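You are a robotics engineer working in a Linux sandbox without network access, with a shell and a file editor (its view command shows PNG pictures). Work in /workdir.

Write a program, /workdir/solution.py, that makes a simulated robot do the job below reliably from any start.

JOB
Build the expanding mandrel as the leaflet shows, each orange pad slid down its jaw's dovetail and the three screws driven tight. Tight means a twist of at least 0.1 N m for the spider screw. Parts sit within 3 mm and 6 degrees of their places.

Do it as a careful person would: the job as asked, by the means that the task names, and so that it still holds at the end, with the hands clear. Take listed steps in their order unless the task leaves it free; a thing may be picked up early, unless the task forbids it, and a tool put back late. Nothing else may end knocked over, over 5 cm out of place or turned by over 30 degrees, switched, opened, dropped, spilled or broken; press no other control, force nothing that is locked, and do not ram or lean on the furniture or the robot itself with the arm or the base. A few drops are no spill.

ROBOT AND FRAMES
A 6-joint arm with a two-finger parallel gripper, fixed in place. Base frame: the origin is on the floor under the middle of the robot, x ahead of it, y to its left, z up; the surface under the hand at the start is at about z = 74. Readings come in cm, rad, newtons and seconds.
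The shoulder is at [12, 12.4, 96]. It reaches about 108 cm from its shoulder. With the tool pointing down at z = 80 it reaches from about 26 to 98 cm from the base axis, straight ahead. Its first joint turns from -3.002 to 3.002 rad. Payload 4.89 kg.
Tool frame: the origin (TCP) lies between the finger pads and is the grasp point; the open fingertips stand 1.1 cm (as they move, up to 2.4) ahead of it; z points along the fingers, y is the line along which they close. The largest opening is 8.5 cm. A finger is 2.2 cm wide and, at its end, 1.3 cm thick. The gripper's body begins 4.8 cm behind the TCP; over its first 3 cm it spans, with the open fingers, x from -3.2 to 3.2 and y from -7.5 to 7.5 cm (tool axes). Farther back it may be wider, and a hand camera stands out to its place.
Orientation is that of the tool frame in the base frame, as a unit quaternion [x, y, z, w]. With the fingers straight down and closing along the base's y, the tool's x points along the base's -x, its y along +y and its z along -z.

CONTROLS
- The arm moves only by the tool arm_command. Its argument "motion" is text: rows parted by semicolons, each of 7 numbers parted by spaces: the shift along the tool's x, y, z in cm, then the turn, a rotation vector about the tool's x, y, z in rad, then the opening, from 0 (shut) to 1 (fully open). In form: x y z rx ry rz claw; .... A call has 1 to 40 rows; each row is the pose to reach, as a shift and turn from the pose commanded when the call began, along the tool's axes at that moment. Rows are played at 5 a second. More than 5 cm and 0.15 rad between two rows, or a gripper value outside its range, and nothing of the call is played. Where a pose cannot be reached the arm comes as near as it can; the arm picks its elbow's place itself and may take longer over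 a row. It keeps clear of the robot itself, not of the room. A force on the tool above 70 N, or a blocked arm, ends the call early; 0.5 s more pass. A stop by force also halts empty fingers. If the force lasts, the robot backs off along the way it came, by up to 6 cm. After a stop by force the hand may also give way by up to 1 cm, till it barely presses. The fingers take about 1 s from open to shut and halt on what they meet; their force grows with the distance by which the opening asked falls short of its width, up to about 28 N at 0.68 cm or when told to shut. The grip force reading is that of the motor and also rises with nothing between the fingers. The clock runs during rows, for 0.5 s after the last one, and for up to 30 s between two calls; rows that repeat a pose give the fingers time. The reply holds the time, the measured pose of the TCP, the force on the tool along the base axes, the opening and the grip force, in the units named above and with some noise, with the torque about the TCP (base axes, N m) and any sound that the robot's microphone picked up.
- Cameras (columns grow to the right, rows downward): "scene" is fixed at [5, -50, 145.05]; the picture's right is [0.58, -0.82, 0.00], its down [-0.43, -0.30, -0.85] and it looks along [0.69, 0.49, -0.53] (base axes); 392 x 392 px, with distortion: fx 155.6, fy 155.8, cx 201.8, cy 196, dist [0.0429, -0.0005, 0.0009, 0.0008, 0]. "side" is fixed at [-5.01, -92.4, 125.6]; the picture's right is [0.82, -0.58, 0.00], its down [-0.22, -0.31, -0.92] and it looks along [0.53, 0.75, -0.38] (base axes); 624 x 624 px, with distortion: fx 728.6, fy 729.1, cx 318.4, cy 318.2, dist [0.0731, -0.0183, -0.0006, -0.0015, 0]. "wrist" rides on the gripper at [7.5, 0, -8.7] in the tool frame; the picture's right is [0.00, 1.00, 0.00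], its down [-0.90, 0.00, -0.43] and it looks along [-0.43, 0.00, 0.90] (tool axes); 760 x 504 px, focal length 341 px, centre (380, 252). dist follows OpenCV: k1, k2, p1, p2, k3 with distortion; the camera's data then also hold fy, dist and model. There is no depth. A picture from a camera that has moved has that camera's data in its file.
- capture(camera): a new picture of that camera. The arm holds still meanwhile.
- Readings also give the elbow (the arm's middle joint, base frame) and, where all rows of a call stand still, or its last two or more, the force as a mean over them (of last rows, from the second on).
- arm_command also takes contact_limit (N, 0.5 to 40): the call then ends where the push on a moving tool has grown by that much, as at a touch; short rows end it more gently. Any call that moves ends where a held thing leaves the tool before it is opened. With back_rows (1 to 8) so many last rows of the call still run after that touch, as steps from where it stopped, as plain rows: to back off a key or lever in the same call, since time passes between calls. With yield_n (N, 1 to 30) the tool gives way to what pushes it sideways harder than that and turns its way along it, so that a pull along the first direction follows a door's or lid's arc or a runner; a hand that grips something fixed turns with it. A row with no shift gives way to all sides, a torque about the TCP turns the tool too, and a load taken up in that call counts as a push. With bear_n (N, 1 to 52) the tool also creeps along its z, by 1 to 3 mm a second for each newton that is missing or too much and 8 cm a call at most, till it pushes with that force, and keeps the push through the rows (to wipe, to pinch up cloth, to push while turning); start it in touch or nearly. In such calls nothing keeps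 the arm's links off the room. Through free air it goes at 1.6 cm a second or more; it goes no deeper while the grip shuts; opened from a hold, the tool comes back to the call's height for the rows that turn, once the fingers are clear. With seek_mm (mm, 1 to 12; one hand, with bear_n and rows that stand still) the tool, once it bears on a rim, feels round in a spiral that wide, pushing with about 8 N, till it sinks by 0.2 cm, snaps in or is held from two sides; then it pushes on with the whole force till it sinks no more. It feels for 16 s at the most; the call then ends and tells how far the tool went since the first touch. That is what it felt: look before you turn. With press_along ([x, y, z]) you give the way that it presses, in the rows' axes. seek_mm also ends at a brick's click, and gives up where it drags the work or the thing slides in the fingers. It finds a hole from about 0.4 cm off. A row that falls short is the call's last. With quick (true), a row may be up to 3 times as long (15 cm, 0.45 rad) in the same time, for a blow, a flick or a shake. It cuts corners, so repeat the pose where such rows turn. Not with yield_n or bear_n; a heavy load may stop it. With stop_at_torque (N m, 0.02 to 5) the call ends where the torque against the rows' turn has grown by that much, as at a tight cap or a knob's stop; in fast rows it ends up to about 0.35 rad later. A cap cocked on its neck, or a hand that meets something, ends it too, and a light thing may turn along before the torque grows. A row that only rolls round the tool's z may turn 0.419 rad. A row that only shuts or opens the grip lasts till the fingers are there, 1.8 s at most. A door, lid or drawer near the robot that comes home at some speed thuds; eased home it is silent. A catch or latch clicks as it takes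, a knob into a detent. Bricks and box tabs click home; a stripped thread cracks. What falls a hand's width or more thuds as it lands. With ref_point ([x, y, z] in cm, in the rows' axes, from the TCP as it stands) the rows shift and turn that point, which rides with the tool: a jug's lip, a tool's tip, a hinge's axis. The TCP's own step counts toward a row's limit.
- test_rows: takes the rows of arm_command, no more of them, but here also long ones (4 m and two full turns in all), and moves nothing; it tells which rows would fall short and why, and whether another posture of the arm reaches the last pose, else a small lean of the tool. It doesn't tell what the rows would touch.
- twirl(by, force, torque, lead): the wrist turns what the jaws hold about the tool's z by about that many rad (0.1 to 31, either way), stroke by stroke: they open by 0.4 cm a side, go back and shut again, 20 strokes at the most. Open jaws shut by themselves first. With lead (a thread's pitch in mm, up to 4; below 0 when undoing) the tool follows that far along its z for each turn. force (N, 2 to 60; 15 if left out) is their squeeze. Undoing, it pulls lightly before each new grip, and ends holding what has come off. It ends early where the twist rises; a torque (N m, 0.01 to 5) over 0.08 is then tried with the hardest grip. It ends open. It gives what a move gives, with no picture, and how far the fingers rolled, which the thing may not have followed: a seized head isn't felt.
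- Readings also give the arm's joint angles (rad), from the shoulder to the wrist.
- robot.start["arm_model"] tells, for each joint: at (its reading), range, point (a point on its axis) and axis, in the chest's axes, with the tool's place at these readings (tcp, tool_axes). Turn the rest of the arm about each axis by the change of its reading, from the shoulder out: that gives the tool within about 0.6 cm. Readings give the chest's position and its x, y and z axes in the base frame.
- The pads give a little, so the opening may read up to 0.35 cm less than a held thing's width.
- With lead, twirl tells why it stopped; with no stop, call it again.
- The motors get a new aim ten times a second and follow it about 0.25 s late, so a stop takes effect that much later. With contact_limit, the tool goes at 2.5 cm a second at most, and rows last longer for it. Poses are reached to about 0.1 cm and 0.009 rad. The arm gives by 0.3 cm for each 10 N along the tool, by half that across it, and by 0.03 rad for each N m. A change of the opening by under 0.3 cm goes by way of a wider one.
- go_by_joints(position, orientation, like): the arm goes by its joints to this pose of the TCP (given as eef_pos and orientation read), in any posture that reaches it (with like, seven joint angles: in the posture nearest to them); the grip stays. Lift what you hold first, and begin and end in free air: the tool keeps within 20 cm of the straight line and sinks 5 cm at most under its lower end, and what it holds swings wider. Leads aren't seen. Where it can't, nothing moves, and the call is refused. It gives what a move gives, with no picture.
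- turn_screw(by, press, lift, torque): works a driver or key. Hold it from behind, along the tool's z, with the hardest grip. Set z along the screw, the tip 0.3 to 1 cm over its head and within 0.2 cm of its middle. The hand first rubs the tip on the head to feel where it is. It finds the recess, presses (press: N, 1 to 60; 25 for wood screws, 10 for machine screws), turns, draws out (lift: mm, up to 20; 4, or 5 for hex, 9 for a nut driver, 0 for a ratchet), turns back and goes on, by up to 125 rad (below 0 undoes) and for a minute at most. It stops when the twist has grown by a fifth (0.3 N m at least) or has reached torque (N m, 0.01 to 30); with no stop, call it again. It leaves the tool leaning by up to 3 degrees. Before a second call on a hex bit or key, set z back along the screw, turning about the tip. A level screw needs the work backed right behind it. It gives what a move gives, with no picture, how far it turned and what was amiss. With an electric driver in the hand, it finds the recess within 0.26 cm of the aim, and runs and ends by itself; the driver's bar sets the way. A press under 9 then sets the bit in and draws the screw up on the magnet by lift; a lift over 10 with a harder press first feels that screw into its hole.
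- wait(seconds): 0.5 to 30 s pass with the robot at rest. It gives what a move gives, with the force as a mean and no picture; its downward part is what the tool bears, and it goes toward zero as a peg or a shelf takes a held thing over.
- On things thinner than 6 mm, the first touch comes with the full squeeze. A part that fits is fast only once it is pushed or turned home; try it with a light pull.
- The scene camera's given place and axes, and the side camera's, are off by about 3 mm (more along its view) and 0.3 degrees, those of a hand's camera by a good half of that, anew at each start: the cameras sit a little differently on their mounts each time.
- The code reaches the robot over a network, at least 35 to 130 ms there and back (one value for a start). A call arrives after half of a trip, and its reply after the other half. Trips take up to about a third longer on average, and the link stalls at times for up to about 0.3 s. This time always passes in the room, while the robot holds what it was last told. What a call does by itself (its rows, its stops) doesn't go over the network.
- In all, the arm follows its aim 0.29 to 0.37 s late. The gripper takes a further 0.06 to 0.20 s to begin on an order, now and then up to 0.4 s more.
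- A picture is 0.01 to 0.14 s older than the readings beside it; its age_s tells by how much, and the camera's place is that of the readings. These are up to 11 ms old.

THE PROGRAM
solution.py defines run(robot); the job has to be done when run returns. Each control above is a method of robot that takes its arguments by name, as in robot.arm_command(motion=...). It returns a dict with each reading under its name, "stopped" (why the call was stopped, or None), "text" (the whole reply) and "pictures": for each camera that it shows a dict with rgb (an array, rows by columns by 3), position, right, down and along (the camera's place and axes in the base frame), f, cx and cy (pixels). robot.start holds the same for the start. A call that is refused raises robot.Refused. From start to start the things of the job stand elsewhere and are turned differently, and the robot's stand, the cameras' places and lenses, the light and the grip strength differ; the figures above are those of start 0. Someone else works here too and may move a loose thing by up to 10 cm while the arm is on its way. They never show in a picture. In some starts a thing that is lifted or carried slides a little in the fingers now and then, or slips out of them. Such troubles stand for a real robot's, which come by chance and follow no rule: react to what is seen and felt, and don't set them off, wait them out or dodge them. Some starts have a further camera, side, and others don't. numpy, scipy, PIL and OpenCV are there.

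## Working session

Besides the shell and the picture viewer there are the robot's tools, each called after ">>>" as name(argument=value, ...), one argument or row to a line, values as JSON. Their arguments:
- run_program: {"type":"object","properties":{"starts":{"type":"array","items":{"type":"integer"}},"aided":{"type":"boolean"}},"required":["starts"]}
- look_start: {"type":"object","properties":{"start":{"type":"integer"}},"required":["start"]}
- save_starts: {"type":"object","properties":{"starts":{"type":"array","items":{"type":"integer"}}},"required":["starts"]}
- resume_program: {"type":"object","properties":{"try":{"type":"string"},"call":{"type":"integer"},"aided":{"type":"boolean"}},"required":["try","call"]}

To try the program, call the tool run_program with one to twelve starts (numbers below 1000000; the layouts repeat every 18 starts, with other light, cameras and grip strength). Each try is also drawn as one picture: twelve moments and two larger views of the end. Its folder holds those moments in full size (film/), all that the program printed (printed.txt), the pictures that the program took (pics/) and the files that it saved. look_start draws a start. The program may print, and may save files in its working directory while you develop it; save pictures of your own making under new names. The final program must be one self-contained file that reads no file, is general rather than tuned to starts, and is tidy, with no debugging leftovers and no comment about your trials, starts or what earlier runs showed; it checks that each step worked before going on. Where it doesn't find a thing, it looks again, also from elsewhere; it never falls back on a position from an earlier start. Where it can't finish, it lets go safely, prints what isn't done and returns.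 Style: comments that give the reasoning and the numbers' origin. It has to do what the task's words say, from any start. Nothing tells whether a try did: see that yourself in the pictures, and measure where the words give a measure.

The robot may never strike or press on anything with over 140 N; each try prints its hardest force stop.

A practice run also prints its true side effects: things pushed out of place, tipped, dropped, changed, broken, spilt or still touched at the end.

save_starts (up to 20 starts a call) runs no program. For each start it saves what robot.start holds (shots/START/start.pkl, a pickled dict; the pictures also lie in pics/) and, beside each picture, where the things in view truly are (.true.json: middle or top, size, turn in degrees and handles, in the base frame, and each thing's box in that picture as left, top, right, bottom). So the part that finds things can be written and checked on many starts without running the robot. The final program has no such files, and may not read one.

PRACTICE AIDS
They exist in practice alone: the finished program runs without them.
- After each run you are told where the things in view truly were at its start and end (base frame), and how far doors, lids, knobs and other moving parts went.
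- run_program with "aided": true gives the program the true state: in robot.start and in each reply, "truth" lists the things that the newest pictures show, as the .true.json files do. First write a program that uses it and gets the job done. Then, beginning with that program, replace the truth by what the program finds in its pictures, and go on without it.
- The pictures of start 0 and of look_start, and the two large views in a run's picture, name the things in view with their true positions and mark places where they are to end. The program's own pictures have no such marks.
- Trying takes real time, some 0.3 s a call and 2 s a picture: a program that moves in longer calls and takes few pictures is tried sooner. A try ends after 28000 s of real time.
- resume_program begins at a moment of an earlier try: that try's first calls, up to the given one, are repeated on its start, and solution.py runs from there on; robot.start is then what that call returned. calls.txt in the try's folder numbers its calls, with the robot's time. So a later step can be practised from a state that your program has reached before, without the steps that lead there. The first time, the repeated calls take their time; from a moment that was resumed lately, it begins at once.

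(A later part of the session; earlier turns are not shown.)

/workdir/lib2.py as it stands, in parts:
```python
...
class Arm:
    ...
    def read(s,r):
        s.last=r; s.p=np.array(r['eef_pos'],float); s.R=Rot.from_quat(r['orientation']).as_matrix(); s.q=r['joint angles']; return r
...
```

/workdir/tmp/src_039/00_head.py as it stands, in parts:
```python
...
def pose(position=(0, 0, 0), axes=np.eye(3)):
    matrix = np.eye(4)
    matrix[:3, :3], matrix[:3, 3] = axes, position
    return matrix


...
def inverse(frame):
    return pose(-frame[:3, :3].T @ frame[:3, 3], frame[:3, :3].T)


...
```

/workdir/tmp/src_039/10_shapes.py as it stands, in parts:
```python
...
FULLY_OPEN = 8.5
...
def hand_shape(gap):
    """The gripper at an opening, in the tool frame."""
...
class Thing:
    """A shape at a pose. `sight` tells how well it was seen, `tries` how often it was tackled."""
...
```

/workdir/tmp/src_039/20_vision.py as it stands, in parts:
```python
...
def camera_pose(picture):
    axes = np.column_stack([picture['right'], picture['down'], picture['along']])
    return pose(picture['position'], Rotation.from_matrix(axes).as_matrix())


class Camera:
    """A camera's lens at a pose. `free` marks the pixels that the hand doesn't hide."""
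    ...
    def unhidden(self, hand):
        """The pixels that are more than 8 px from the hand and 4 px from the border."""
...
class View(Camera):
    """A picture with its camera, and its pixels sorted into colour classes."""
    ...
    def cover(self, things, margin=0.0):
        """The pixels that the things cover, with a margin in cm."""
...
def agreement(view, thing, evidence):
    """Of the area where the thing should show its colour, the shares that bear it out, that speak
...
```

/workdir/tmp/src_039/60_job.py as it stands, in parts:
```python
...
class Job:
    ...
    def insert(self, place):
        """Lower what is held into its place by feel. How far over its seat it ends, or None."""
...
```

```bash
cd /workdir && cp tmp/solution_039.py solution.py; grep -n "plan <driver" runs/040_start1041/log.txt | head -3; awk '/plan <driver/{f=1} f' runs/040_start1041/log.txt | cut -c1-260 | head -120; grep fixtures runs/040_start1041/log.txt
```

```text
383: 1121  plan <driver [95.88 24.35 74.5 ] y45.0 r0 s0> Plan(driver cost0.6 open5.5 pitch0.3) 0.2s
 1121  plan <driver [95.88 24.35 74.5 ] y45.0 r0 s0> Plan(driver cost0.6 open5.5 pitch0.3) 0.2s
 1133  < take Plan(driver cost0.6 open5.5 pitch0.3) = True
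 1133  > drive 0 [65.48 23.62 83.1 ]
 1148    stop [ 65.34  23.4  103.03] goal [ 65.27  23.41 102.01] [0.4, -0.2, -2.1] gap 4.37 stopped in row 18: the 
 1148      tip [65.52 23.68 83.72] axis [ 0.18 -0.36] yaw [-2.36  0.3 ] rows 29 [('spider screw', [65.5, 23.7, 83.2], 0)]
 1148   < find_recess [ 65.27  23.41 102.41] 0.90 = True
 1155   drove [ 65.4   23.37 102.3 ] [0.8, 1.4, -1.0] [0.05, -0.06, 0.05] stopped in row 29: the torque grew by the amount asked; the commanded pose is now the measured one []
 1155  < drive = True
 1155  > drive 1 [77.19 26.76 83.1 ]
 1166    stop [ 77.07  26.43 103.21] goal [ 76.98  26.55 102.01] [0.1, -0.8, -1.3] gap 4.37 stopped in row 16: the 
 1166      tip [77.14 26.69 83.9 ] axis [ 0.75 -0.27] yaw [-2.35  0.3 ] rows 29 [('spider screw', [65.5, 23.7, 82.6], 0)]
 1181    stop [ 77.21  26.55 103.02] goal [ 77.16  26.55 102.01] [0.3, 0.4, -2.6] gap 4.37 stopped in row 18: the 
 1181      tip [77.38 26.86 83.71] axis [ 0.2 -0.5] yaw [-2.35  0.3 ] rows 29 [('spider screw', [65.5, 23.7, 82.6], 0)]
 1181   < find_recess [ 76.98  26.55 102.41] 0.90 = True
 1186   drove [ 77.19  26.52 102.42] [0.7, -0.1, -1.6] [0.16, -0.36, 0.0] stopped in row 27: the torque grew by the amount asked; the commanded pose is now the measured one []
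 1186  < drive = True
 1186  > drive 2 [68.61 35.33 83.1 ]
 1204    stop [ 68.35  35.09 103.22] goal [ 68.4   35.12 102.01] [0.0, 0.3, -3.1] gap 4.37 stopped in row 16: the 
 1204      tip [68.5  35.26 83.91] axis [0.33 0.23] yaw [-2.35  0.3 ] rows 29 [('spider screw', [65.5, 23.7, 82.6], 0)]
 1217    stop [ 68.52  35.23 103.17] goal [ 68.58  35.12 102.01] [-0.1, -0.2, -3.5] gap 4.37 stopped in row 16: the 
 1217      tip [68.69 35.34 83.86] axis [0.24 0.52] yaw [-2.36  0.29] rows 29 [('spider screw', [65.5, 23.7, 82.6], 0)]
 1229    stop [ 68.29  35.18 103.25] goal [ 68.4   35.3  102.01] [-0.2, -0.5, -2.9] gap 4.37 stopped in row 16: the 
 1229      tip [68.59 35.4  83.94] axis [-0.44 -0.06] yaw [-2.35  0.3 ] rows 29 [('spider screw', [65.5, 23.7, 82.6], 0)]
 1240    stop [ 68.25  35.2  103.24] goal [ 68.22  35.12 102.01] [0.2, 0.6, -2.6] gap 4.37 stopped in row 15: the 
 1240      tip [68.39 35.38 83.93] axis [0.38 0.19] yaw [-2.36  0.3 ] rows 29 [('spider screw', [65.5, 23.7, 82.6], 0)]
 1248    stop [ 68.37  34.97 103.21] goal [ 68.4   34.94 102.01] [-1.2, -0.3, -2.2] gap 4.37 stopped in row 15: the 
 1248      tip [68.62 35.19 83.9 ] axis [-0.2  -0.05] yaw [-2.36  0.3 ] rows 29 [('spider screw', [65.5, 23.7, 82.6], 0)]
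 1256    stop [ 68.36  35.1  103.2 ] goal [ 68.4   35.12 102.01] [0.0, -0.2, -3.3] gap 4.37 stopped in row 17: the 
 1256      tip [68.61 35.32 83.89] axis [-0.2  -0.05] yaw [-2.36  0.3 ] rows 29 [('spider screw', [65.5, 23.7, 82.6], 0)]
 1271    stop [ 68.6   35.15 103.01] goal [ 68.73  35.12 102.01] [0.3, 1.4, -3.2] gap 4.37 stopped in row 19: the 
 1271      tip [68.91 35.4  83.7 ] axis [-0.52 -0.22] yaw [-2.36  0.31] rows 29 [('spider screw', [65.5, 23.7, 82.6], 0)]
 1271   < find_recess [ 68.4   35.12 102.41] 0.90 = True
 1277   drove [ 68.58  35.03 102.29] [0.2, 0.2, -1.7] [0.01, -0.04, 0.05] stopped in row 25: the torque grew by the amount asked; the commanded pose is now the measured one []
 1277  < drive = True
 1306  < insert [95.88 24.35 74.5 ] = -0.09
 1312  > check_block
 1314   pic 87 [ 88.91  17.32 108.75] [-2.36  0.35]
 1318   pic 88 [ 84.81  35.55 104.2 ] [2.36 0.71]
 1320   pic 89 [ 84.81  35.55 104.2 ] [2.36 0.71]
 1320  < check_block = None
 1320  > stand_driver
 1320   > search_bench . .
 1322    pic 90 [82.21 44.82 94.52] [2.36 0.35]
 1322    see 0.1s
 1326    pic 91 [89.2  11.35 97.39] [2.36 0.  ]
 1326    see 2.1s
 1336    pic 92 [75.93 17.01 97.34] [-0.26 -0.  ]
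 1336    see 0.1s
 1341    pic 93 [97.02 12.6  94.94] [-2.36  0.35]
 1341    see 1.7s
 1346    pic 94 [100.85 -17.73  95.02] [-2.88  0.35]
 1346    see 0.1s
 1351    stop [94.75 26.9  95.86] goal [61.8  67.16 97.24] [4.4, -3.8, -0.7] gap 8.53 stopped in row 14: the force on the tool passed its limit at 101 N (the readings are from after the stop); the commanded pose is now the measured one 
 1351  > recover
 1351  < recover = None
 1351  > stand_driver
 1351   > search_bench . .
 1354    stop [94.94 27.06 95.72] goal [61.79 67.21 97.24] [2.9, -5.2, -1.6] gap 8.53 stopped in row 6: the force on the tool passed its limit at 108 N (the readings are from after the stop); the commanded pose is now the measured one 
 1354  > recover
 1354  < recover = None
 1354  > stand_driver
 1354   > search_bench . .
 1357    stop [94.92 27.06 95.67] goal [61.78 67.26 97.24] [2.2, -4.8, 0.9] gap 8.53 stopped in row 6: the force on the tool passed its limit at 77 N (the readings are from after the stop); the commanded pose is now the measured one 
 1357  > recover
 1357  < recover = None
 1357  > stand_driver
 1357   > search_bench . .
 1360    stop [95.06 27.19 95.67] goal [61.78 67.28 97.24] [4.3, -3.9, -0.4] gap 8.53 stopped in row 6: the force on the tool passed its limit at 91 N (the readings are from after the stop); the commanded pose is now the measured one 
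 1360  > recover
 1360  < recover = None
 1360  > stand_driver
 1360   > search_bench . .
 1363    stop [95.16 27.22 95.62] goal [61.77 67.32 97.24] [3.4, -4.9, 0.0] gap 8.53 stopped in row 6: the force on the tool passed its limit at 86 N (the readings are from after the stop); the commanded pose is now the measured one 
 1363  > recover
 1363  < recover = None
 1363  > stand_driver
 1363   > search_bench . .
 1366    stop [95.19 27.22 95.62] goal [61.76 67.36 97.24] [3.2, -4.7, 1.1] gap 8.53 stopped in row 6: the force on the tool passed its limit at 90 N (the readings are from after the stop); the commanded pose is now the measured one 
 1366  > recover
 1366  < recover = None
 1366  > stand_driver
 1366   > search_bench . .
 1369    stop [95.21 27.23 95.61] goal [61.76 67.41 97.24] [3.6, -5.1, 0.6] gap 8.53 stopped in row 6: the force on the tool passed its limit at 77 N (the readings are from after the stop); the commanded pose is now the measured one 
 1369  > recover
 1369  < recover = None
 1369  > stand_driver
 1369   > search_bench . .
 1372    stop [95.19 27.22 95.59] goal [61.75 67.47 97.24] [2.3, -5.3, -0.3] gap 8.53 stopped in row 6: the force on the tool passed its limit at 90 N (the readings are from after the stop); the commanded pose is now the measured one 
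 1372  > recover
 1372  < recover = None
 1372  > stand_driver
 1372   > search_bench . .
 1374    stop [95.23 27.19 95.57] goal [61.74 67.51 97.24] [2.8, -4.8, 0.3] gap 8.53 stopped in row 6: the force on the tool passed its limit at 97 N (the readings are from after the stop); the commanded pose is now the measured one 
 1374  > recover
 1374  < recover = None
 1374  > stand_driver
 1374   > search_bench . .
 1377    stop [95.21 27.18 95.58] goal [61.74 67.57 97.24] [3.6, -6.1, -0.2] gap 8.53 stopped in row 6: the force on the tool passed its limit at 79 N (the readings are from after the stop); the commanded pose is now the measured one 
 1377  > recover
 1377  < recover = None
 1377  > stand_driver
 1377   > search_bench . .
 1380    stop [95.3  27.29 95.57] goal [61.74 67.6  97.24] [3.8, -5.5, -0.2] gap 8.53 stopped in row 6: the force on the tool passed its limit at 92 N (the readings are from after the stop); the commanded pose is now the measured one 
 1380  > recover
 1380  < recover = None
 1380  > stand_driver
 1380   > search_bench . .
 1383    stop [95.28 27.3  95.61] goal [61.73 67.66 97.24] [2.9, -5.4, -0.1] gap 8.53 stopped in row 6: the force on the tool passed its limit at 76 N (the readings are from after the stop); the commanded pose is now the measured one 
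 1383  > recover
 1383  < recover = None
 1383  > stand_driver
 1383   > search_bench . .
 1386    stop [95.28 27.35 95.46] goal [61.73 67.7  97.24] [3.7, -4.3, -0.2] gap 8.53 stopped in row 6: the force on the tool passed its limit at 100 N (the readings are from after the stop); the commanded pose is now the measured one 
 1386  > recover
 1386  < recover = None
 1386  > stand_driver
 1386   > search_bench . .
 1388    stop [95.24 27.31 95.45] goal [61.73 67.75 97.24] [4.4, -4.8, -1.1] gap 8.53 stopped in row 6: the force on the tool passed its limit at 106 N (the readings are from after the stop); the commanded pose is now the measured one 
 1388  > recover
 1388  < recover = None
   77  fixtures [-0.02 -0.04 -0.26 -4.07  1.9   0.27] <base [70.43 28.57 74.  ] y-135.0 r0 s0> <holder [95.88 24.35 74.  ] y45.0 r0 s4> <driver [95.88 24.35 74.5 ] y45.0 r0 s0> <leaflet [92.36 53.46 74.  ] y42.2 r0 s0> <wall [92.36 53.46 74.  ] y42.2 r0 s0>
```

View /workdir/runs/040_start1041/film.png

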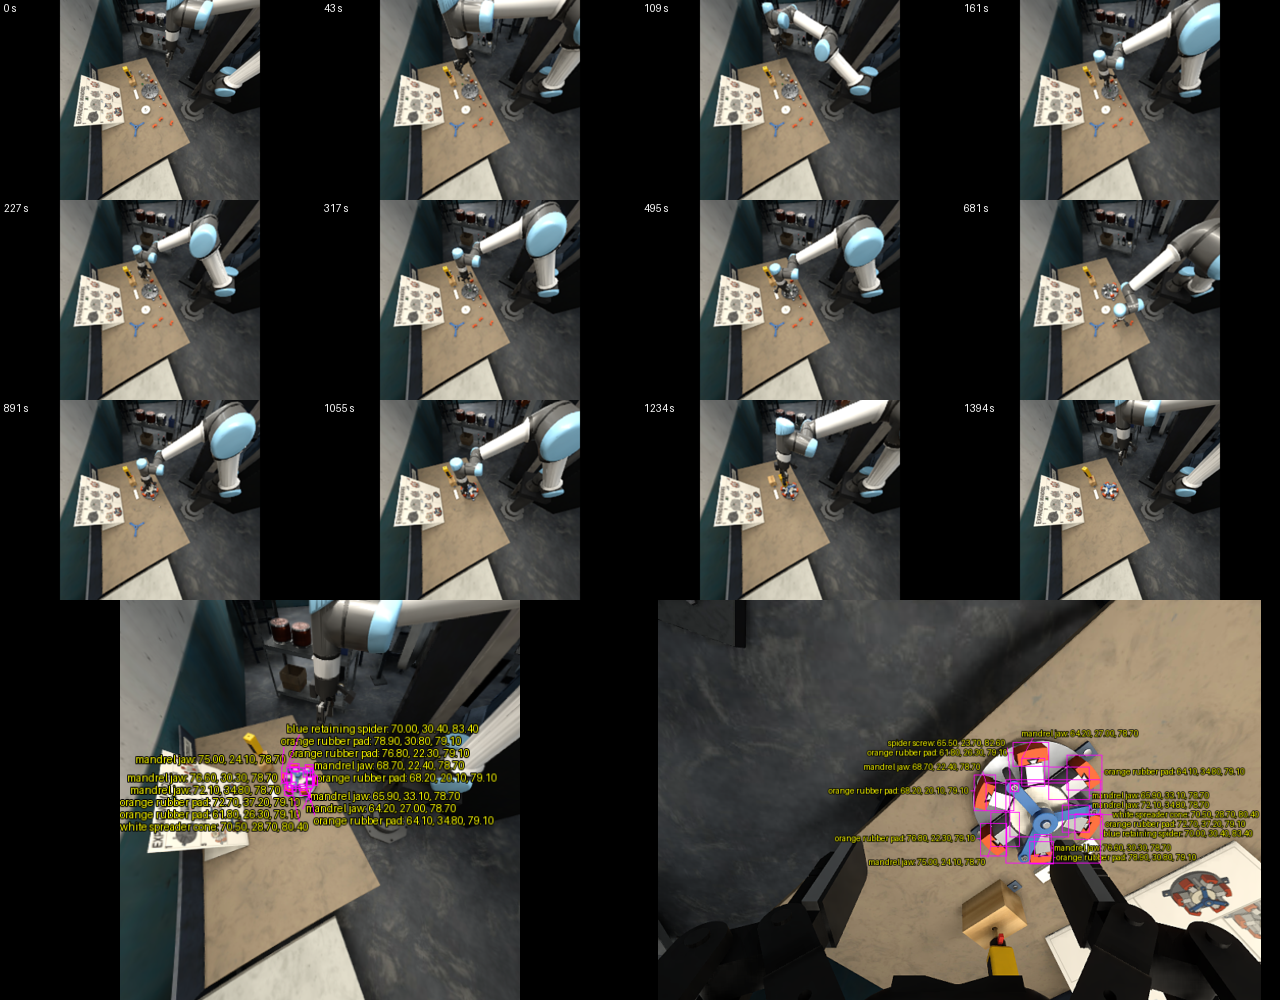

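```bash
cd /workdir && grep -n "def agreement" -A22 src/*.py | cut -d- -f3- ; grep -n "yellow" src/*.py; grep -n "class View" -A75 src/20_vision.py | cut -d- -f2-
```

```text
src/20_vision.py:244:def agreement(view, thing, evidence):
    """Of the area where the thing should show its colour, the shares that bear it out, that speak
    against it and that can't tell (evidence 1, -1 and 0); and that colour's share round about."""
    grid = plane_grid(thing.middle, thing.shape.radius * 1.3 + 0.3, 44)
    whole, sure, _ = footprint(view, thing, grid)
    seen = view.sample(evidence, view.project(grid), cv2.INTER_NEAREST)
    inner, outer = (cv2.dilate(whole.astype(np.uint8), np.ones((n, n))) > 0 for n in (3, 7))
    return [part[area].sum() / max(area.sum(), 1) for part, area in (
        (seen == 1, sure), (seen == -1, sure), (seen == 0, sure), (seen == 1, outer & ~inner))]


def unevenness(view, thing, grid, known):
    """How much the picture's colour varies within each face of the thing, and round it."""
    plane = footprint(view, thing, grid)[2]
    face = np.where(plane < 0, 0, thing.shape.faces[plane] + 1)[known]
    pixels = view.project(grid)
    total = 0.0
    for image, weight in ((view.light, 1.0), (view.warm, 3.0)):
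        values = view.sample(image, pixels)[known]
        means = np.bincount(face, values) / np.maximum(np.bincount(face), 1)
        total += weight * abs(values - means[face]).mean()
    return total

src/10_shapes.py:164:        colour='yellow', downs=(-UP, EX)),  # lying on -x would push the bar's red end in
src/20_vision.py:108:            'yellow': (warm > 0.7) & (green > 0.16) & lit,
src/30_world.py:10:            ('green', 'spring', 0.6, 2.5), ('yellow', 'driver', 1.2, 4))
src/30_world.py:54:    """Its yellow body looks much alike from all sides, so chuck and bar tell how it is turned.
src/60_job.py:649:        # Nine tenths of its body are yellow; the rest is the black patches.
src/60_job.py:651:            if agreement(view, driver, np.float32(view.classes['yellow']))[0] > 0.7:
62:class View(Camera):
    """A picture with its camera, and its pixels sorted into colour classes."""

    def __init__(self, picture, tint, free=None, mount_error=np.zeros(6)):
        self.picture, self.given = picture, camera_pose(picture)
        super().__init__(picture, self.given, free)
        self.correct(mount_error)
        self.rgb = cv2.GaussianBlur(picture['rgb'].astype(np.float32), (0, 0), 0.5)
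        classes = self._sort_colours(*log_colours(picture['rgb']), tint)
        self.classes = {name: mask & self.free for name, mask in classes.items()}

    def correct(self, mount_error):
        """Allow for the shift and turn by which the camera sits off its given place."""
        frame = self.given @ pose(mount_error[:3], turn(mount_error[3:]))
        self.position, self.axes = frame[:3, 3], frame[:3, :3]

    def _sort_colours(self, light, warm, green, tint):
        """Colours are taken against the table's own, so the camera's cast drops out."""
        tan = (abs(warm - tint) < 0.09) & (abs(green) < 0.1) & (light > 3.7) & self.free

        def against_table(values, usual):
            """The values less those of the table nearby; lamps tint it unevenly."""
            typical = np.median(values[tan]) if tan.mean() > 0.01 else usual
            small = [cv2.GaussianBlur(cv2.resize(a.astype(np.float32), None, fx=1 / 8, fy=1 / 8,
                                                 interpolation=cv2.INTER_AREA), (0, 0), 5)
                     for a in ((values - typical) * tan, tan)]
            return values - typical - cv2.resize(small[0] / (small[1] + 0.02), values.shape[::-1])

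        lit = self.rgb.max(2) > 23  # darker pixels are too grainy to have a colour
        warm, green = against_table(warm, tint), against_table(green, 0.0)
        self.warm, self.light = warm, against_table(light, np.median(light))
        # The spring is hollow and open between its coils, so its outline is filled in.
        coils = cv2.morphologyEx(np.uint8((green > 0.16) & (warm < 0.1) & lit), cv2.MORPH_CLOSE,
                                 np.ones((5, 5)))
        for outline in cv2.findContours(coils, cv2.RETR_EXTERNAL, cv2.CHAIN_APPROX_SIMPLE)[0]:
            cv2.fillConvexPoly(coils, cv2.convexHull(outline), 1)
        plain = coils == 0
        # Typical warmth against the table: steel -0.3, spider -0.8, pads 1.2, the block 0.4.
        return {
            'table': (plain & (abs(warm) < 0.1) & (abs(green) < 0.05)
                      & (abs(self.light + 0.1) < 0.6)),
            'grey': plain & (warm < -0.11) & (warm > -0.6) & (abs(green) < 0.13),
            'blue': (warm < -0.55) & (green < 0.15) & (self.light > -0.5),
            'green': ~plain,
            'orange': (warm > 0.6) & (green < -0.05),
            'wood': (warm > 0.15) & (warm < 0.9) & (green > -0.05) & (green < 0.16) & lit,
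            'yellow': (warm > 0.7) & (green > 0.16) & lit,
        }

    @staticmethod
    def sample(image, pixels, method=cv2.INTER_LINEAR):
        grid = (pixels - 0.5).astype(np.float32).reshape(len(pixels), -1, 2)
        values = cv2.remap(np.asarray(image, np.float32), grid, None, method)
        return values.reshape(pixels.shape[:-1] + image.shape[2:])

    def cover(self, things, margin=0.0):
        """The pixels that the things cover, with a margin in cm."""
        mask = np.zeros(self.rgb.shape[:2], np.uint8)
        for thing in things:
            width = max(1, round(2 * margin * self.scale(thing.middle)))
            for corners in thing.shape.solids:
                pixels = np.clip(self.project(apply(thing.pose, corners)) - 0.5, -8000, 8000)
                outline = cv2.convexHull(np.round(pixels).astype(np.int32))
                cv2.fillConvexPoly(mask, outline, 1)
                cv2.polylines(mask, [outline], True, 1, min(width, 60))
        return mask > 0


def seen_edges(view, thing, others=()):
    """Points and directions on those edges of the thing that this view shows plainly."""
    shape = thing.shape
    points, along = apply(thing.pose, shape.edges[:, :3]), shape.edges[:, 3:] @ thing.pose[:3, :3].T
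    keep = view.shows(points) & ~hidden((thing, *others), view.position, points)
    points, along, is_mark = points[keep], along[keep], shape.is_mark[keep]
    pixels = view.project(points)
    tangent = view.project(points + 0.01 * along) - pixels
```

```bash
cd /workdir && cat > tmp/z2.py <<'E'
import sys,pickle,glob
sys.path.insert(0,'/workdir')
src=''.join(open(f).read() for f in sorted(glob.glob('/workdir/src/[0-8]*.py')))
exec(compile(src,'sol','exec'))
def load(run,n):
    d=pickle.load(open(f'/workdir/runs/{run}/p{n:03d}.pkl','rb')); p=dict(d['picture']); p['rgb']=cv2.imdecode(p['rgb'],1)
    mount=inverse(d['tool'])@camera_pose(p)
    free=Camera(p,mount).unhidden(Thing('hand',pose(),shape=hand_shape(round(min(d['gap'],FULLY_OPEN),1))))
    return d,p,View(p,d['tint'],free,d['error'])
if __name__=='__main__':
    run=sys.argv[1]; ims=[]
    d0,_,_=load(run,40); drv=Thing('driver',dict(d0['world']['fixed'])['driver'])
    for n in map(int,sys.argv[2:]):
        d,p,v=load(run,n); print(n,agreement(v,drv,np.float32(v.classes['yellow'])),d['tint'])
        im=p['rgb'][...,::-1].copy(); c=np.uint8(v.cover([drv],0)); cs,_=cv2.findContours(c,0,2); cv2.drawContours(im,cs,-1,(255,0,255),1)
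        m=im.copy(); m[v.classes['yellow']>0]=(0,255,0); ims.append(np.hstack([im,m]))
    cv2.imwrite('/workdir/tmp/a.png',np.vstack(ims))
E
python3 tmp/z2.py 040_start1041 87 88 89
```

```text
87 [np.float64(0.5862068965517241), np.float64(0.0), np.float64(0.41379310344827586), np.float64(0.0)] 0.37426937
88 [np.float64(0.5741444866920152), np.float64(0.0), np.float64(0.42585551330798477), np.float64(0.0)] 0.37426937
89 [np.float64(0.5627376425855514), np.float64(0.0), np.float64(0.4372623574144487), np.float64(0.0)] 0.37426937
```

View /workdir/tmp/a.png

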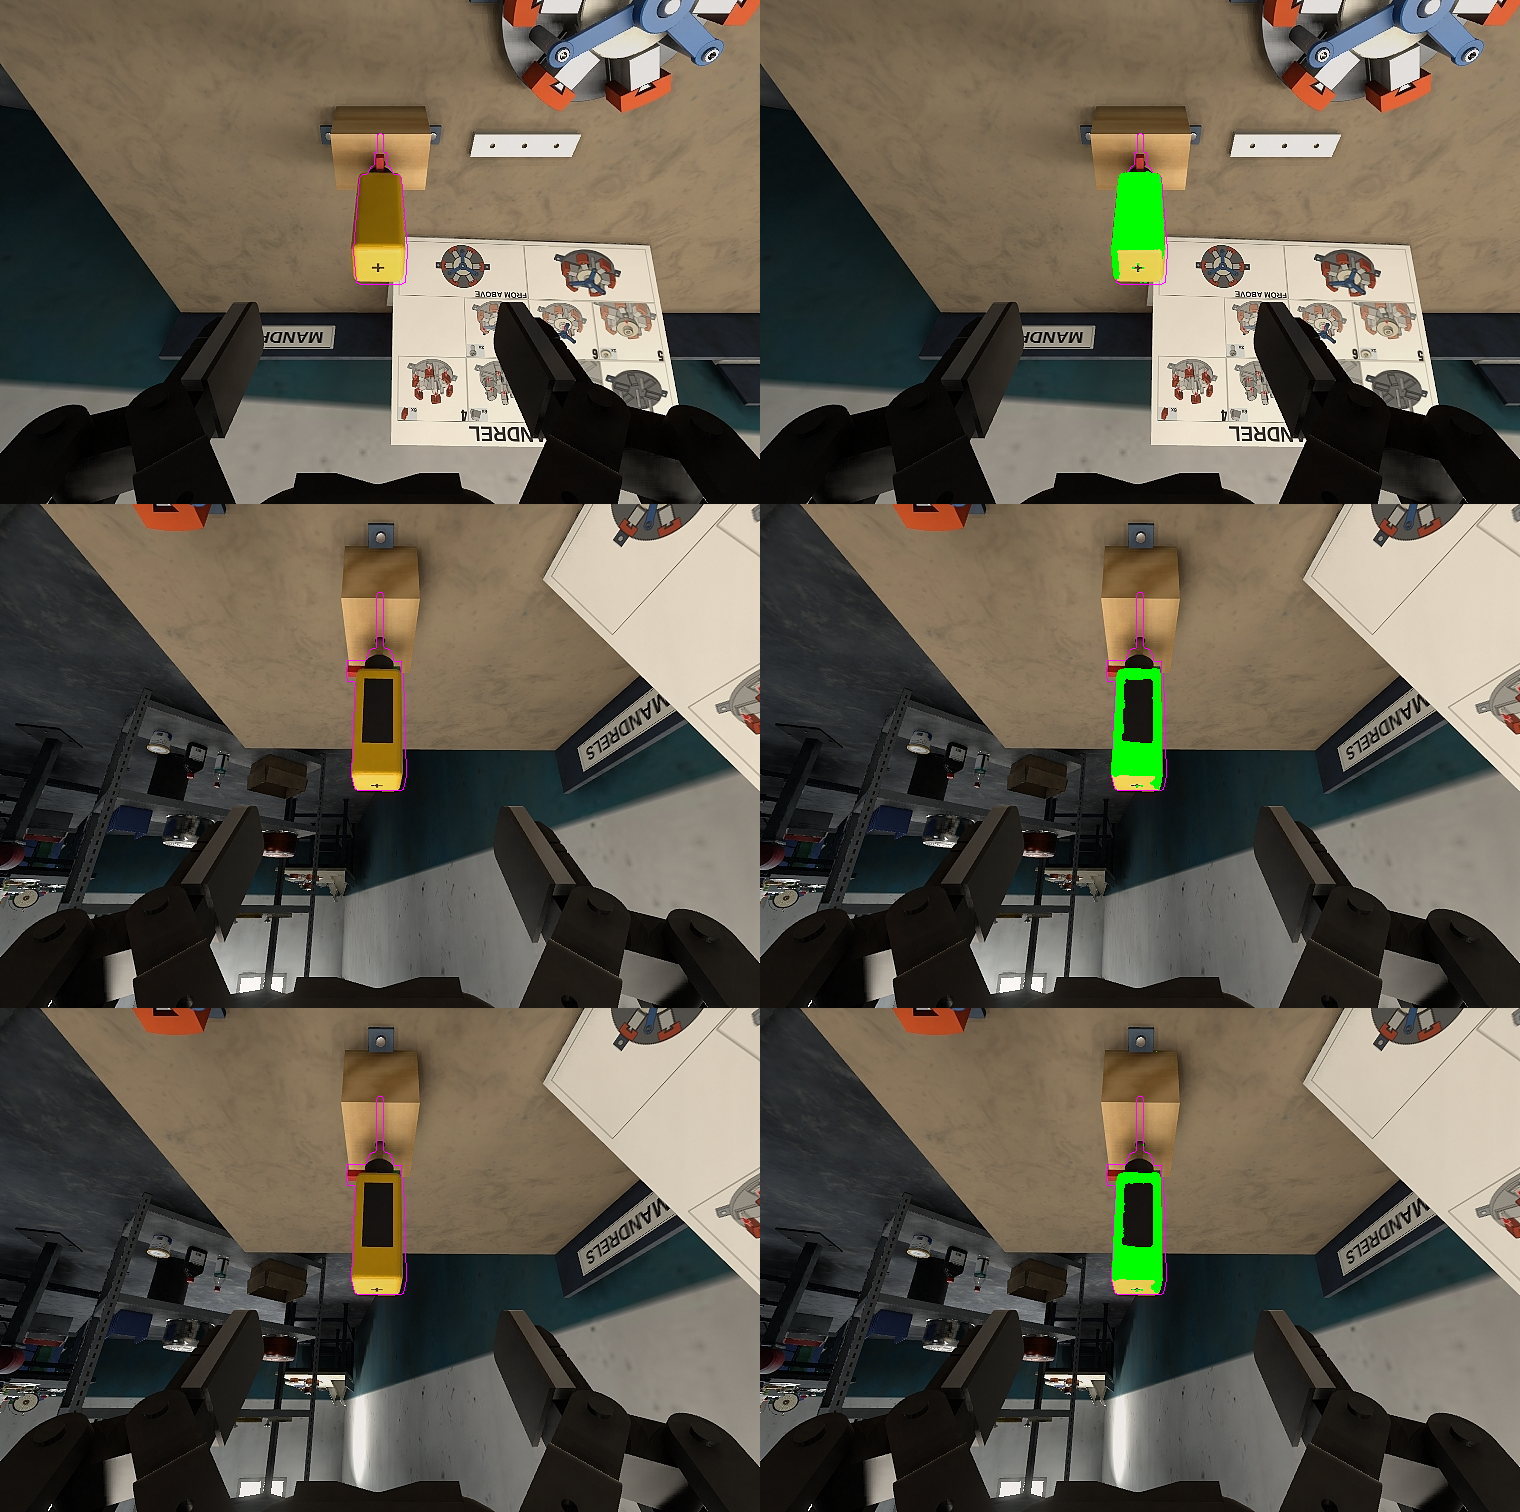

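```bash
cd /workdir && for r in 1028 1031 1038 1039 1040 1042 1043; do echo "== $r"; grep fixtures runs/040_start$r/log.txt | cut -c1-200; awk '/plan <driver/{f=1} f' runs/040_start$r/log.txt | grep -E "tip|drive|recess|recover|check_block|plan" | sed 's/stopped in row.*//; s/\[(.*//; s/rows.*//' | cut -c1-130 | head -48; done
```

```text
== 1028
   52  fixtures [ 0.06 -0.24 -0.11 -0.24 -0.6   1.33] <base [65.33 33.68 74.  ] y-135.1 r0 s0> <holder [90.8  29.46 74.  ] y45.3 r0 s4> <driver [90.8  29.46 74.5 ] y45.3 r0 s0> <leaflet [91.1  55.33 7
 1210  plan <driver [90.8  29.46 74.5 ] y45.3 r0 s0> Plan(driver cost0.5 open5.5 pitch0.2) 0.4s
 1222  < take Plan(driver cost0.5 open5.5 pitch0.2) = True
 1222  > drive 0 [60.37 28.74 83.1 ]
 1242      tip [60.37 28.81 83.8 ] axis [-0.09 -0.18] yaw [-2.35  0.2 ] 
 1242   < find_recess [ 60.26  28.62 102.5 ] 0.90 = True
 1248  < drive = True
 1248  > drive 1 [72.09 31.86 83.1 ]
 1260      tip [72.14 31.86 83.94] axis [-0.8   0.54] yaw [-2.36  0.2 ] 
 1271      tip [72.24 31.96 83.81] axis [-0.04 -0.36] yaw [-2.35  0.2 ] 
 1271   < find_recess [ 71.97  31.75 102.5 ] 0.90 = True
 1277  < drive = True
 1277  > drive 2 [63.52 40.45 83.1 ]
 1288      tip [63.45 40.52 83.99] axis [0.05 0.03] yaw [-2.36  0.2 ] 
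 1299      tip [63.72 40.57 83.82] axis [ 0.14 -0.28] yaw [-2.35  0.2 ] 
 1299   < find_recess [ 63.41  40.33 102.5 ] 0.90 = True
 1304  < drive = True
 1328     tip [91.04 29.55 74.53] axis [-1.25 -0.61] yaw [-2.35  0.21] 
 1334  > check_block
 1335  < check_block = None
 1335  > recover
 1335  < recover = None
 1340  end cpu 128 [ 0.06 -0.24 -0.11 -0.24 -0.6   1.33] <base [65.33 33.68 74.  ] y-135.1 r0 s0> <holder [90.8  29.46 74.  ] y45.
== 1031
   74  fixtures [ 0.05  0.1  -0.26  1.57 -0.67 -4.46] <base [60.44 33.69 74.  ] y-135.0 r0 s0> <holder [85.96 29.46 74.  ] y45.3 r0 s3> <driver [85.96 29.46 74.5 ] y45.3 r0 s0> <leaflet [81.04 60.32 7
 1198  plan <driver [85.96 29.46 74.5 ] y45.3 r0 s0> Plan(driver cost0.0 open5.5 pitch0.0) 0.2s
 1212  < take Plan(driver cost0.0 open5.5 pitch0.0) = True
 1212  > drive 0 [55.5  28.74 83.1 ]
 1233      tip [55.58 28.73 83.83] axis [-0.52  0.22] yaw [-2.35  0.  ] 
 1233   < find_recess [ 55.47  28.71 102.39] 0.90 = True
 1239  < drive = True
 1239  > drive 1 [67.2  31.88 83.1 ]
 1257      tip [67.26 31.9  83.76] axis [0.07 0.89] yaw [-2.36 -0.01] 
 1257   < find_recess [ 67.17  31.85 102.39] 0.90 = True
 1263  < drive = True
 1263  > drive 2 [58.63 40.45 83.1 ]
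 1280      tip [58.68 40.35 83.87] axis [-0.26  0.11] yaw [-2.36  0.  ] 
 1280   < find_recess [ 58.6   40.42 102.39] 0.90 = True
 1286  < drive = True
 1322  > check_block
 1324  < check_block = None
 1324  > recover
 1324  < recover = None
 1327  end cpu 197 [ 0.05  0.1  -0.26  1.57 -0.67 -4.46] <base [60.44 33.69 74.  ] y-135.0 r0 s0> <holder [85.96 29.46 74.  ] y45.
== 1038
   55  fixtures [0.04 0.16 0.25 0.4  0.29 2.03] <base [55.5  13.71 74.  ] y-134.9 r0 s0> <holder [80.98  9.47 74.  ] y45.1 r0 s4> <driver [80.98  9.47 74.5 ] y45.1 r0 s0> <leaflet [79.22 37.39 74.  ] 
 1117  plan <driver [80.98  9.47 74.5 ] y45.1 r0 s0> Plan(driver cost0.0 open5.5 pitch0.0) 0.2s
 1133  < take Plan(driver cost0.0 open5.5 pitch0.0) = True
 1133  > drive 0 [50.56  8.76 83.1 ]
 1153      tip [50.58  8.79 83.84] axis [-0.18 -0.08] yaw [-2.36  0.  ] 
 1153   < find_recess [ 50.57   8.77 102.42] 0.90 = True
 1158  < drive = True
 1158  > drive 1 [62.26 11.91 83.1 ]
 1173      tip [62.4  11.91 83.79] axis [-0.08  0.18] yaw [-2.36 -0.  ] 
 1173   < find_recess [ 62.28  11.92 102.42] 0.90 = True
 1179  < drive = True
 1179  > drive 2 [53.68 20.47 83.1 ]
 1193      tip [53.62 20.48 83.95] axis [ 0.08 -0.18] yaw [-2.35  0.  ] 
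 1202      tip [53.83 20.48 83.81] axis [-0.22 -0.52] yaw [-2.35  0.01] 
 1202   < find_recess [ 53.7   20.49 102.42] 0.90 = True
 1207  < drive = True
 1240  > check_block
 1242  < check_block = None
 1242  > recover
 1242  < recover = None
 1246  end cpu 130 [0.04 0.16 0.25 0.4  0.29 2.03] <base [55.5  13.71 74.  ] y-134.9 r0 s0> <holder [80.98  9.47 74.  ] y45.1 r0 s
== 1039
   52  fixtures [-0.08  0.03 -0.14  2.9  -1.27  1.37] <base [18.8  66.57 74.  ] y-90.0 r0 s0> <holder [39.81 81.57 74.  ] y90.1 r0 s4> <driver [39.81 81.57 74.5 ] y90.1 r0 s0> <leaflet [20.03 99.6  74
 1070  plan <driver [39.81 81.57 74.5 ] y90.1 r0 s0> Plan(driver cost0.2 open5.5 pitch0.1) 0.1s
 1084  < take Plan(driver cost0.2 open5.5 pitch0.1) = True
 1084  > drive 0 [18.8  59.57 83.1 ]
 1102      tip [18.81 59.5  83.73] axis [-0.13  0.23] yaw [-1.57  0.1 ] 
 1102   < find_recess [ 18.8   59.49 102.5 ] 0.90 = True
 1108  < drive = True
 1108  > drive 1 [24.86 70.07 83.1 ]
 1125      tip [24.91 70.14 83.81] axis [-0.27 -0.47] yaw [-1.57  0.1 ] 
 1125   < find_recess [ 24.86  69.99 102.5 ] 0.90 = True
 1131  < drive = True
 1131  > drive 2 [12.73 70.07 83.1 ]
 1148      tip [12.76 70.17 83.86] axis [-0.41 -0.61] yaw [-1.57  0.11] 
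 1148   < find_recess [ 12.73  69.99 102.5 ] 0.90 = True
 1154  < drive = True
 1170     tip [39.81 81.76 79.86] axis [-1.12 -0.47] yaw [-1.57  0.1 ] 
 1193  > check_block
 1195  < check_block = None
 1195  > recover
 1195  < recover = None
 1199  end cpu 133 [-0.08  0.03 -0.14  2.9  -1.27  1.37] <base [18.8  66.57 74.  ] y-90.0 r0 s0> <holder [39.81 81.57 74.  ] y90.1
== 1040
   52  fixtures [-0.05 -0.15 -0.24 -0.85  0.7  -4.53] <base [29.38 70.15 74.  ] y-90.1 r0 s0> <holder [50.41 85.17 74.  ] y90.1 r0 s4> <driver [50.41 85.17 74.5 ] y90.1 r0 s0> <leaflet [ 29.73 103.74 
  413    plan <driver [50.41 85.17 74.5 ] y90.1 r0 s0> Plan(driver cost0.1 open5.5 pitch0.8) 0.3s
  413   < plan_detour = Plan(driver cost0.1 open5.5 pitch0.8)
  435   < take Plan(driver cost0.1 open5.5 pitch0.8) = True
  452      tip [60.44 70.47 76.07] axis [-86.6 -50. ] yaw [ 0.52 -0.83] 
  458   < set_down = <driver [60.5  70.49 76.2 ] y-150.0 r1 s0>
  470   plan <jaw [48.57 94.   74.  ] y-98.7 r0 s15> None 0.7s
  470   > plan_detour <jaw [48.57 94.   74.  ] y-98.7 r0 s15>
  470    plan <jaw [48.57 94.   74.  ] y-98.7 r0 s15> Plan(jaw cost1.1 open3.7 pitch0.6) 0.6s
  470   < plan_detour = Plan(jaw cost1.1 open3.7 pitch0.6)
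  504  > recover
  505  < recover = None
  573   plan <jaw [55.29 75.28 74.  ] y-93.4 r0 s15> Plan(jaw cost0.1 open3.7 pitch0.0) 0.1s
  638   plan <pad [15.15 66.4  74.  ] y62.1 r0 s15> Plan(pad cost0.0 open5.5 pitch0.0) 0.1s
  683   plan <pad [11.04 70.1  74.  ] y132.3 r0 s15> Plan(pad cost0.0 open5.5 pitch0.0) 0.1s
  730   plan <pad [ 2.34 69.27 74.  ] y-100.6 r0 s15> Plan(pad cost0.0 open5.5 pitch0.0) 0.1s
  773   plan <pad [-2.72 63.93 74.  ] y-65.6 r0 s15> Plan(pad cost0.0 open5.5 pitch0.0) 0.1s
  825   plan <pad [-6.42 73.38 74.  ] y-91.1 r0 s14> Plan(pad cost0.1 open5.5 pitch0.0) 0.1s
  894   plan <pad [-11.5   68.69  74.  ] y-11.0 r0 s15> Plan(pad cost0.1 open5.5 pitch0.0) 0.1s
  946   plan <cone [12.71 85.66 74.  ] y-0.1 r0 s15> Plan(cone cost0.0 open4.8 pitch0.0) 0.6s
  992   plan <spider [-10.91  94.61  74.  ] y1.3 r0 s11> Plan(spider cost0.4 open4.8 pitch0.2) 0.5s
 1090   plan <screw [58.85 82.6  74.  ] y9.6 r0 s10> Plan(screw cost1.4 open2.4 pitch-0.6) 1.4s
 1159   plan <screw [17.37 72.35 74.16] y-90.5 r1 s16> None 1.4s
 1185   plan <screw [-4.43 83.17 74.  ] y-1.5 r0 s17> Plan(screw cost0.0 open2.4 pitch0.0) 0.8s
 1241   plan <screw [17.32 72.46 74.18] y-76.6 r1 s16> None 1.5s
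 1241   > plan_detour <screw [17.32 72.46 74.18] y-76.6 r1 s16>
 1241    plan <screw [17.32 72.46 74.18] y-76.6 r1 s16> Plan(screw cost1.2 open2.4 pitch0.3) 16.0s
 1241   < plan_detour = Plan(screw cost1.2 open2.4 pitch0.3)
 1302   plan <screw [17.53 71.59 74.  ] y-11.3 r0 s16> Plan(screw cost2.1 open2.4 pitch-0.4) 20.0s
 1348    > stand_driver
 1361      settle True <driver [60.58 70.83 76.2 ] y30.2 r1 s10> tilt 90 [51.1 65.3 76.7] 6s []
 1361     < examine <driver [60.58 70.83 76.2 ] y30.2 r1 s10> = True
 1361     plan <driver [60.58 70.83 76.2 ] y30.2 r1 s10> Plan(driver cost0.1 open5.5 pitch-0.7) 0.1s
 1378       fit is_in_place <driver [60.73 70.82 76.2 ] y30.1 r1 s0> moved [ 0.15 -0.01  0.  ] 0.1deg sup 0.81
 1378      < is_in_place <driver [60.58 70.83 76.2 ] y30.2 r1 s10> = True
 1386     < take Plan(driver cost0.1 open5.5 pitch-0.7) = True
 1420     > check_block
 1421     < check_block = None
 1421    < stand_driver = None
 1437   plan <screw [17.91 70.92 74.16] y-6.8 r0 s16> None 1.2s
 1437   > plan_detour <screw [17.91 70.92 74.16] y-6.8 r0 s16>
 1437    plan <screw [17.91 70.92 74.16] y-6.8 r0 s16> Plan(screw cost1.8 open2.4 pitch-0.2) 15.9s
 1437   < plan_detour = Plan(screw cost1.8 open2.4 pitch-0.2)
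 1485    plan <driver [50.41 85.17 74.5 ] y90.1 r0 s0> Plan(driver cost0.8 open5.5 pitch0.4) 0.1s
 1503    < take Plan(driver cost0.8 open5.5 pitch0.4) = True
 1584      tip [18.74 72.19 74.43] axis [-0.13 -0.04] yaw [0.  0.4] 
 1622       tip [50.49 85.13 74.52] axis [-0.75 -0.01] yaw [-1.57  0.4 ] 
 1628    > check_block
 1630    < check_block = None
== 1042
   57  fixtures [ 0.13 -0.   -0.14 -1.13 -0.81 -1.13] <base [65.35 13.75 74.  ] y-135.0 r0 s0> <holder [90.83  9.47 74.  ] y45.2 r0 s4> <driver [90.83  9.47 74.5 ] y45.2 r0 s0> <leaflet [89.47 37.42 7
  925  plan <driver [90.83  9.47 74.5 ] y45.2 r0 s0> Plan(driver cost0.1 open5.5 pitch0.0) 0.2s
  946  < take Plan(driver cost0.1 open5.5 pitch0.0) = True
  946  > drive 0 [60.4  8.8 83.1]
  964      tip [60.4   8.78 83.8 ] axis [-0.18 -0.08] yaw [ 0.79 -0.  ] 
  964   < find_recess [ 60.37   8.77 102.43] 0.90 = True
  970  < drive = True
  970  > drive 1 [72.11 11.94 83.1 ]
  983      tip [72.24 11.86 83.76] axis [-0.15  0.37] yaw [0.78 0.  ] 
  983   < find_recess [ 72.08  11.91 102.43] 0.90 = True
  989  < drive = True
  989  > drive 2 [63.54 20.51 83.1 ]
 1002      tip [63.55 20.55 83.95] axis [ 0.71 -0.14] yaw [0.79 0.  ] 
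 1011      tip [63.74 20.44 83.75] axis [0.22 0.52] yaw [0.79 0.01] 
 1011   < find_recess [ 63.51  20.48 102.43] 0.90 = True
 1017  < drive = True
 1046  > check_block
 1050  < check_block = None
 1050  > recover
 1050  < recover = None
 1054  end cpu 126 [ 0.13 -0.   -0.14 -1.13 -0.81 -1.13] <base [65.35 13.75 74.  ] y-135.0 r0 s0> <holder [90.83  9.47 74.  ] y45.
== 1043
   59  fixtures [ 0.1   0.13  0.06  1.2  -0.09  1.93] <base [70.36 13.66 74.  ] y-135.0 r0 s0> <holder [95.81  9.44 74.  ] y44.7 r0 s5> <driver [95.81  9.44 74.5 ] y44.7 r0 s0> <leaflet [93.76 37.83 7
 1072    plan <driver [95.81  9.44 74.5 ] y44.7 r0 s0> Plan(driver cost0.0 open5.5 pitch0.8) 0.2s
 1072   < plan_detour = Plan(driver cost0.0 open5.5 pitch0.8)
 1114   < take Plan(driver cost0.0 open5.5 pitch0.8) = True
 1134      tip [55.63 46.59 76.11] axis [ 86.55 -50.09] yaw [ 2.62 -0.82] 
 1139   < set_down = <driver [55.5  46.49 76.2 ] y-30.0 r1 s0>
 1159   plan <screw [80.95 13.67 74.  ] y0.4 r0 s16> Plan(screw cost1.9 open2.4 pitch-0.3) 17.0s
 1224  > stand_driver
 1240    settle True <driver [55.35 46.59 76.2 ] y-29.9 r1 s10> tilt 90 [64.86 41.12 76.7 ] 7s []
 1240   < examine <driver [55.35 46.59 76.2 ] y-29.9 r1 s10> = True
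 1240   plan <driver [55.35 46.59 76.2 ] y-29.9 r1 s10> Plan(driver cost0.0 open5.5 pitch0.7) 0.1s
 1251     fit is_in_place <driver [55.48 46.8  76.2 ] y-30.5 r1 s0> moved [0.13 0.21 0.  ] 0.6deg sup 0.41
 1251    < is_in_place <driver [55.35 46.59 76.2 ] y-29.9 r1 s10> = True
 1259   < take Plan(driver cost0.0 open5.5 pitch0.7) = True
 1308   > check_block
 1315   < check_block = None
 1315  < stand_driver = None
 1315  plan <driver [95.81  9.44 74.5 ] y44.7 r0 s0> Plan(driver cost0.5 open5.5 pitch0.2) 0.2s
 1327  < take Plan(driver cost0.5 open5.5 pitch0.2) = True
 1327  > drive 0 [65.41  8.71 83.1 ]
 1341      tip [65.29  8.66 83.8 ] axis [0.38 0.23] yaw [-2.35  0.2 ] 
 1341   < find_recess [ 65.27   8.57 102.41] 0.90 = True
 1347  < drive = True
 1347  > drive 1 [77.12 11.84 83.1 ]
 1357      tip [77.09 11.82 83.82] axis [0.19 0.17] yaw [-2.35  0.2 ] 
 1357   < find_recess [ 76.98  11.71 102.41] 0.90 = True
 1363  < drive = True
 1363  > drive 2 [68.54 20.42 83.1 ]
 1376      tip [68.57 20.42 84.29] axis [-0.32 -0.11] yaw [-2.36  0.2 ] 
 1382      tip [68.64 20.4  84.45] axis [0.05 0.03] yaw [-2.36  0.2 ] 
 1391      tip [68.56 20.59 84.56] axis [-0.03  0.23] yaw [-2.36  0.2 ] 
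 1398      tip [68.33 20.47 84.53] axis [-0.32 -0.11] yaw [-2.36  0.2 ] 
 1404      tip [68.57 20.32 84.41] axis [ 0.55 -0.75] yaw [-2.35  0.2 ] 
 1404   < find_recess [ 68.41  20.28 102.41] 0.90 = True
 1410  < drive = True
 1432     tip [95.83  9.41 75.07] axis [-0.4   0.08] yaw [-2.36  0.2 ] 
 1438  > check_block
 1440  < check_block = None
 1440  > recover
 1440  < recover = None
 1444  end cpu 327 [ 0.1   0.13  0.06  1.2  -0.09  1.93] <base [70.36 13.66 74.  ] y-135.0 r0 s0> <holder [95.81  9.44 74.  ] y44.
```

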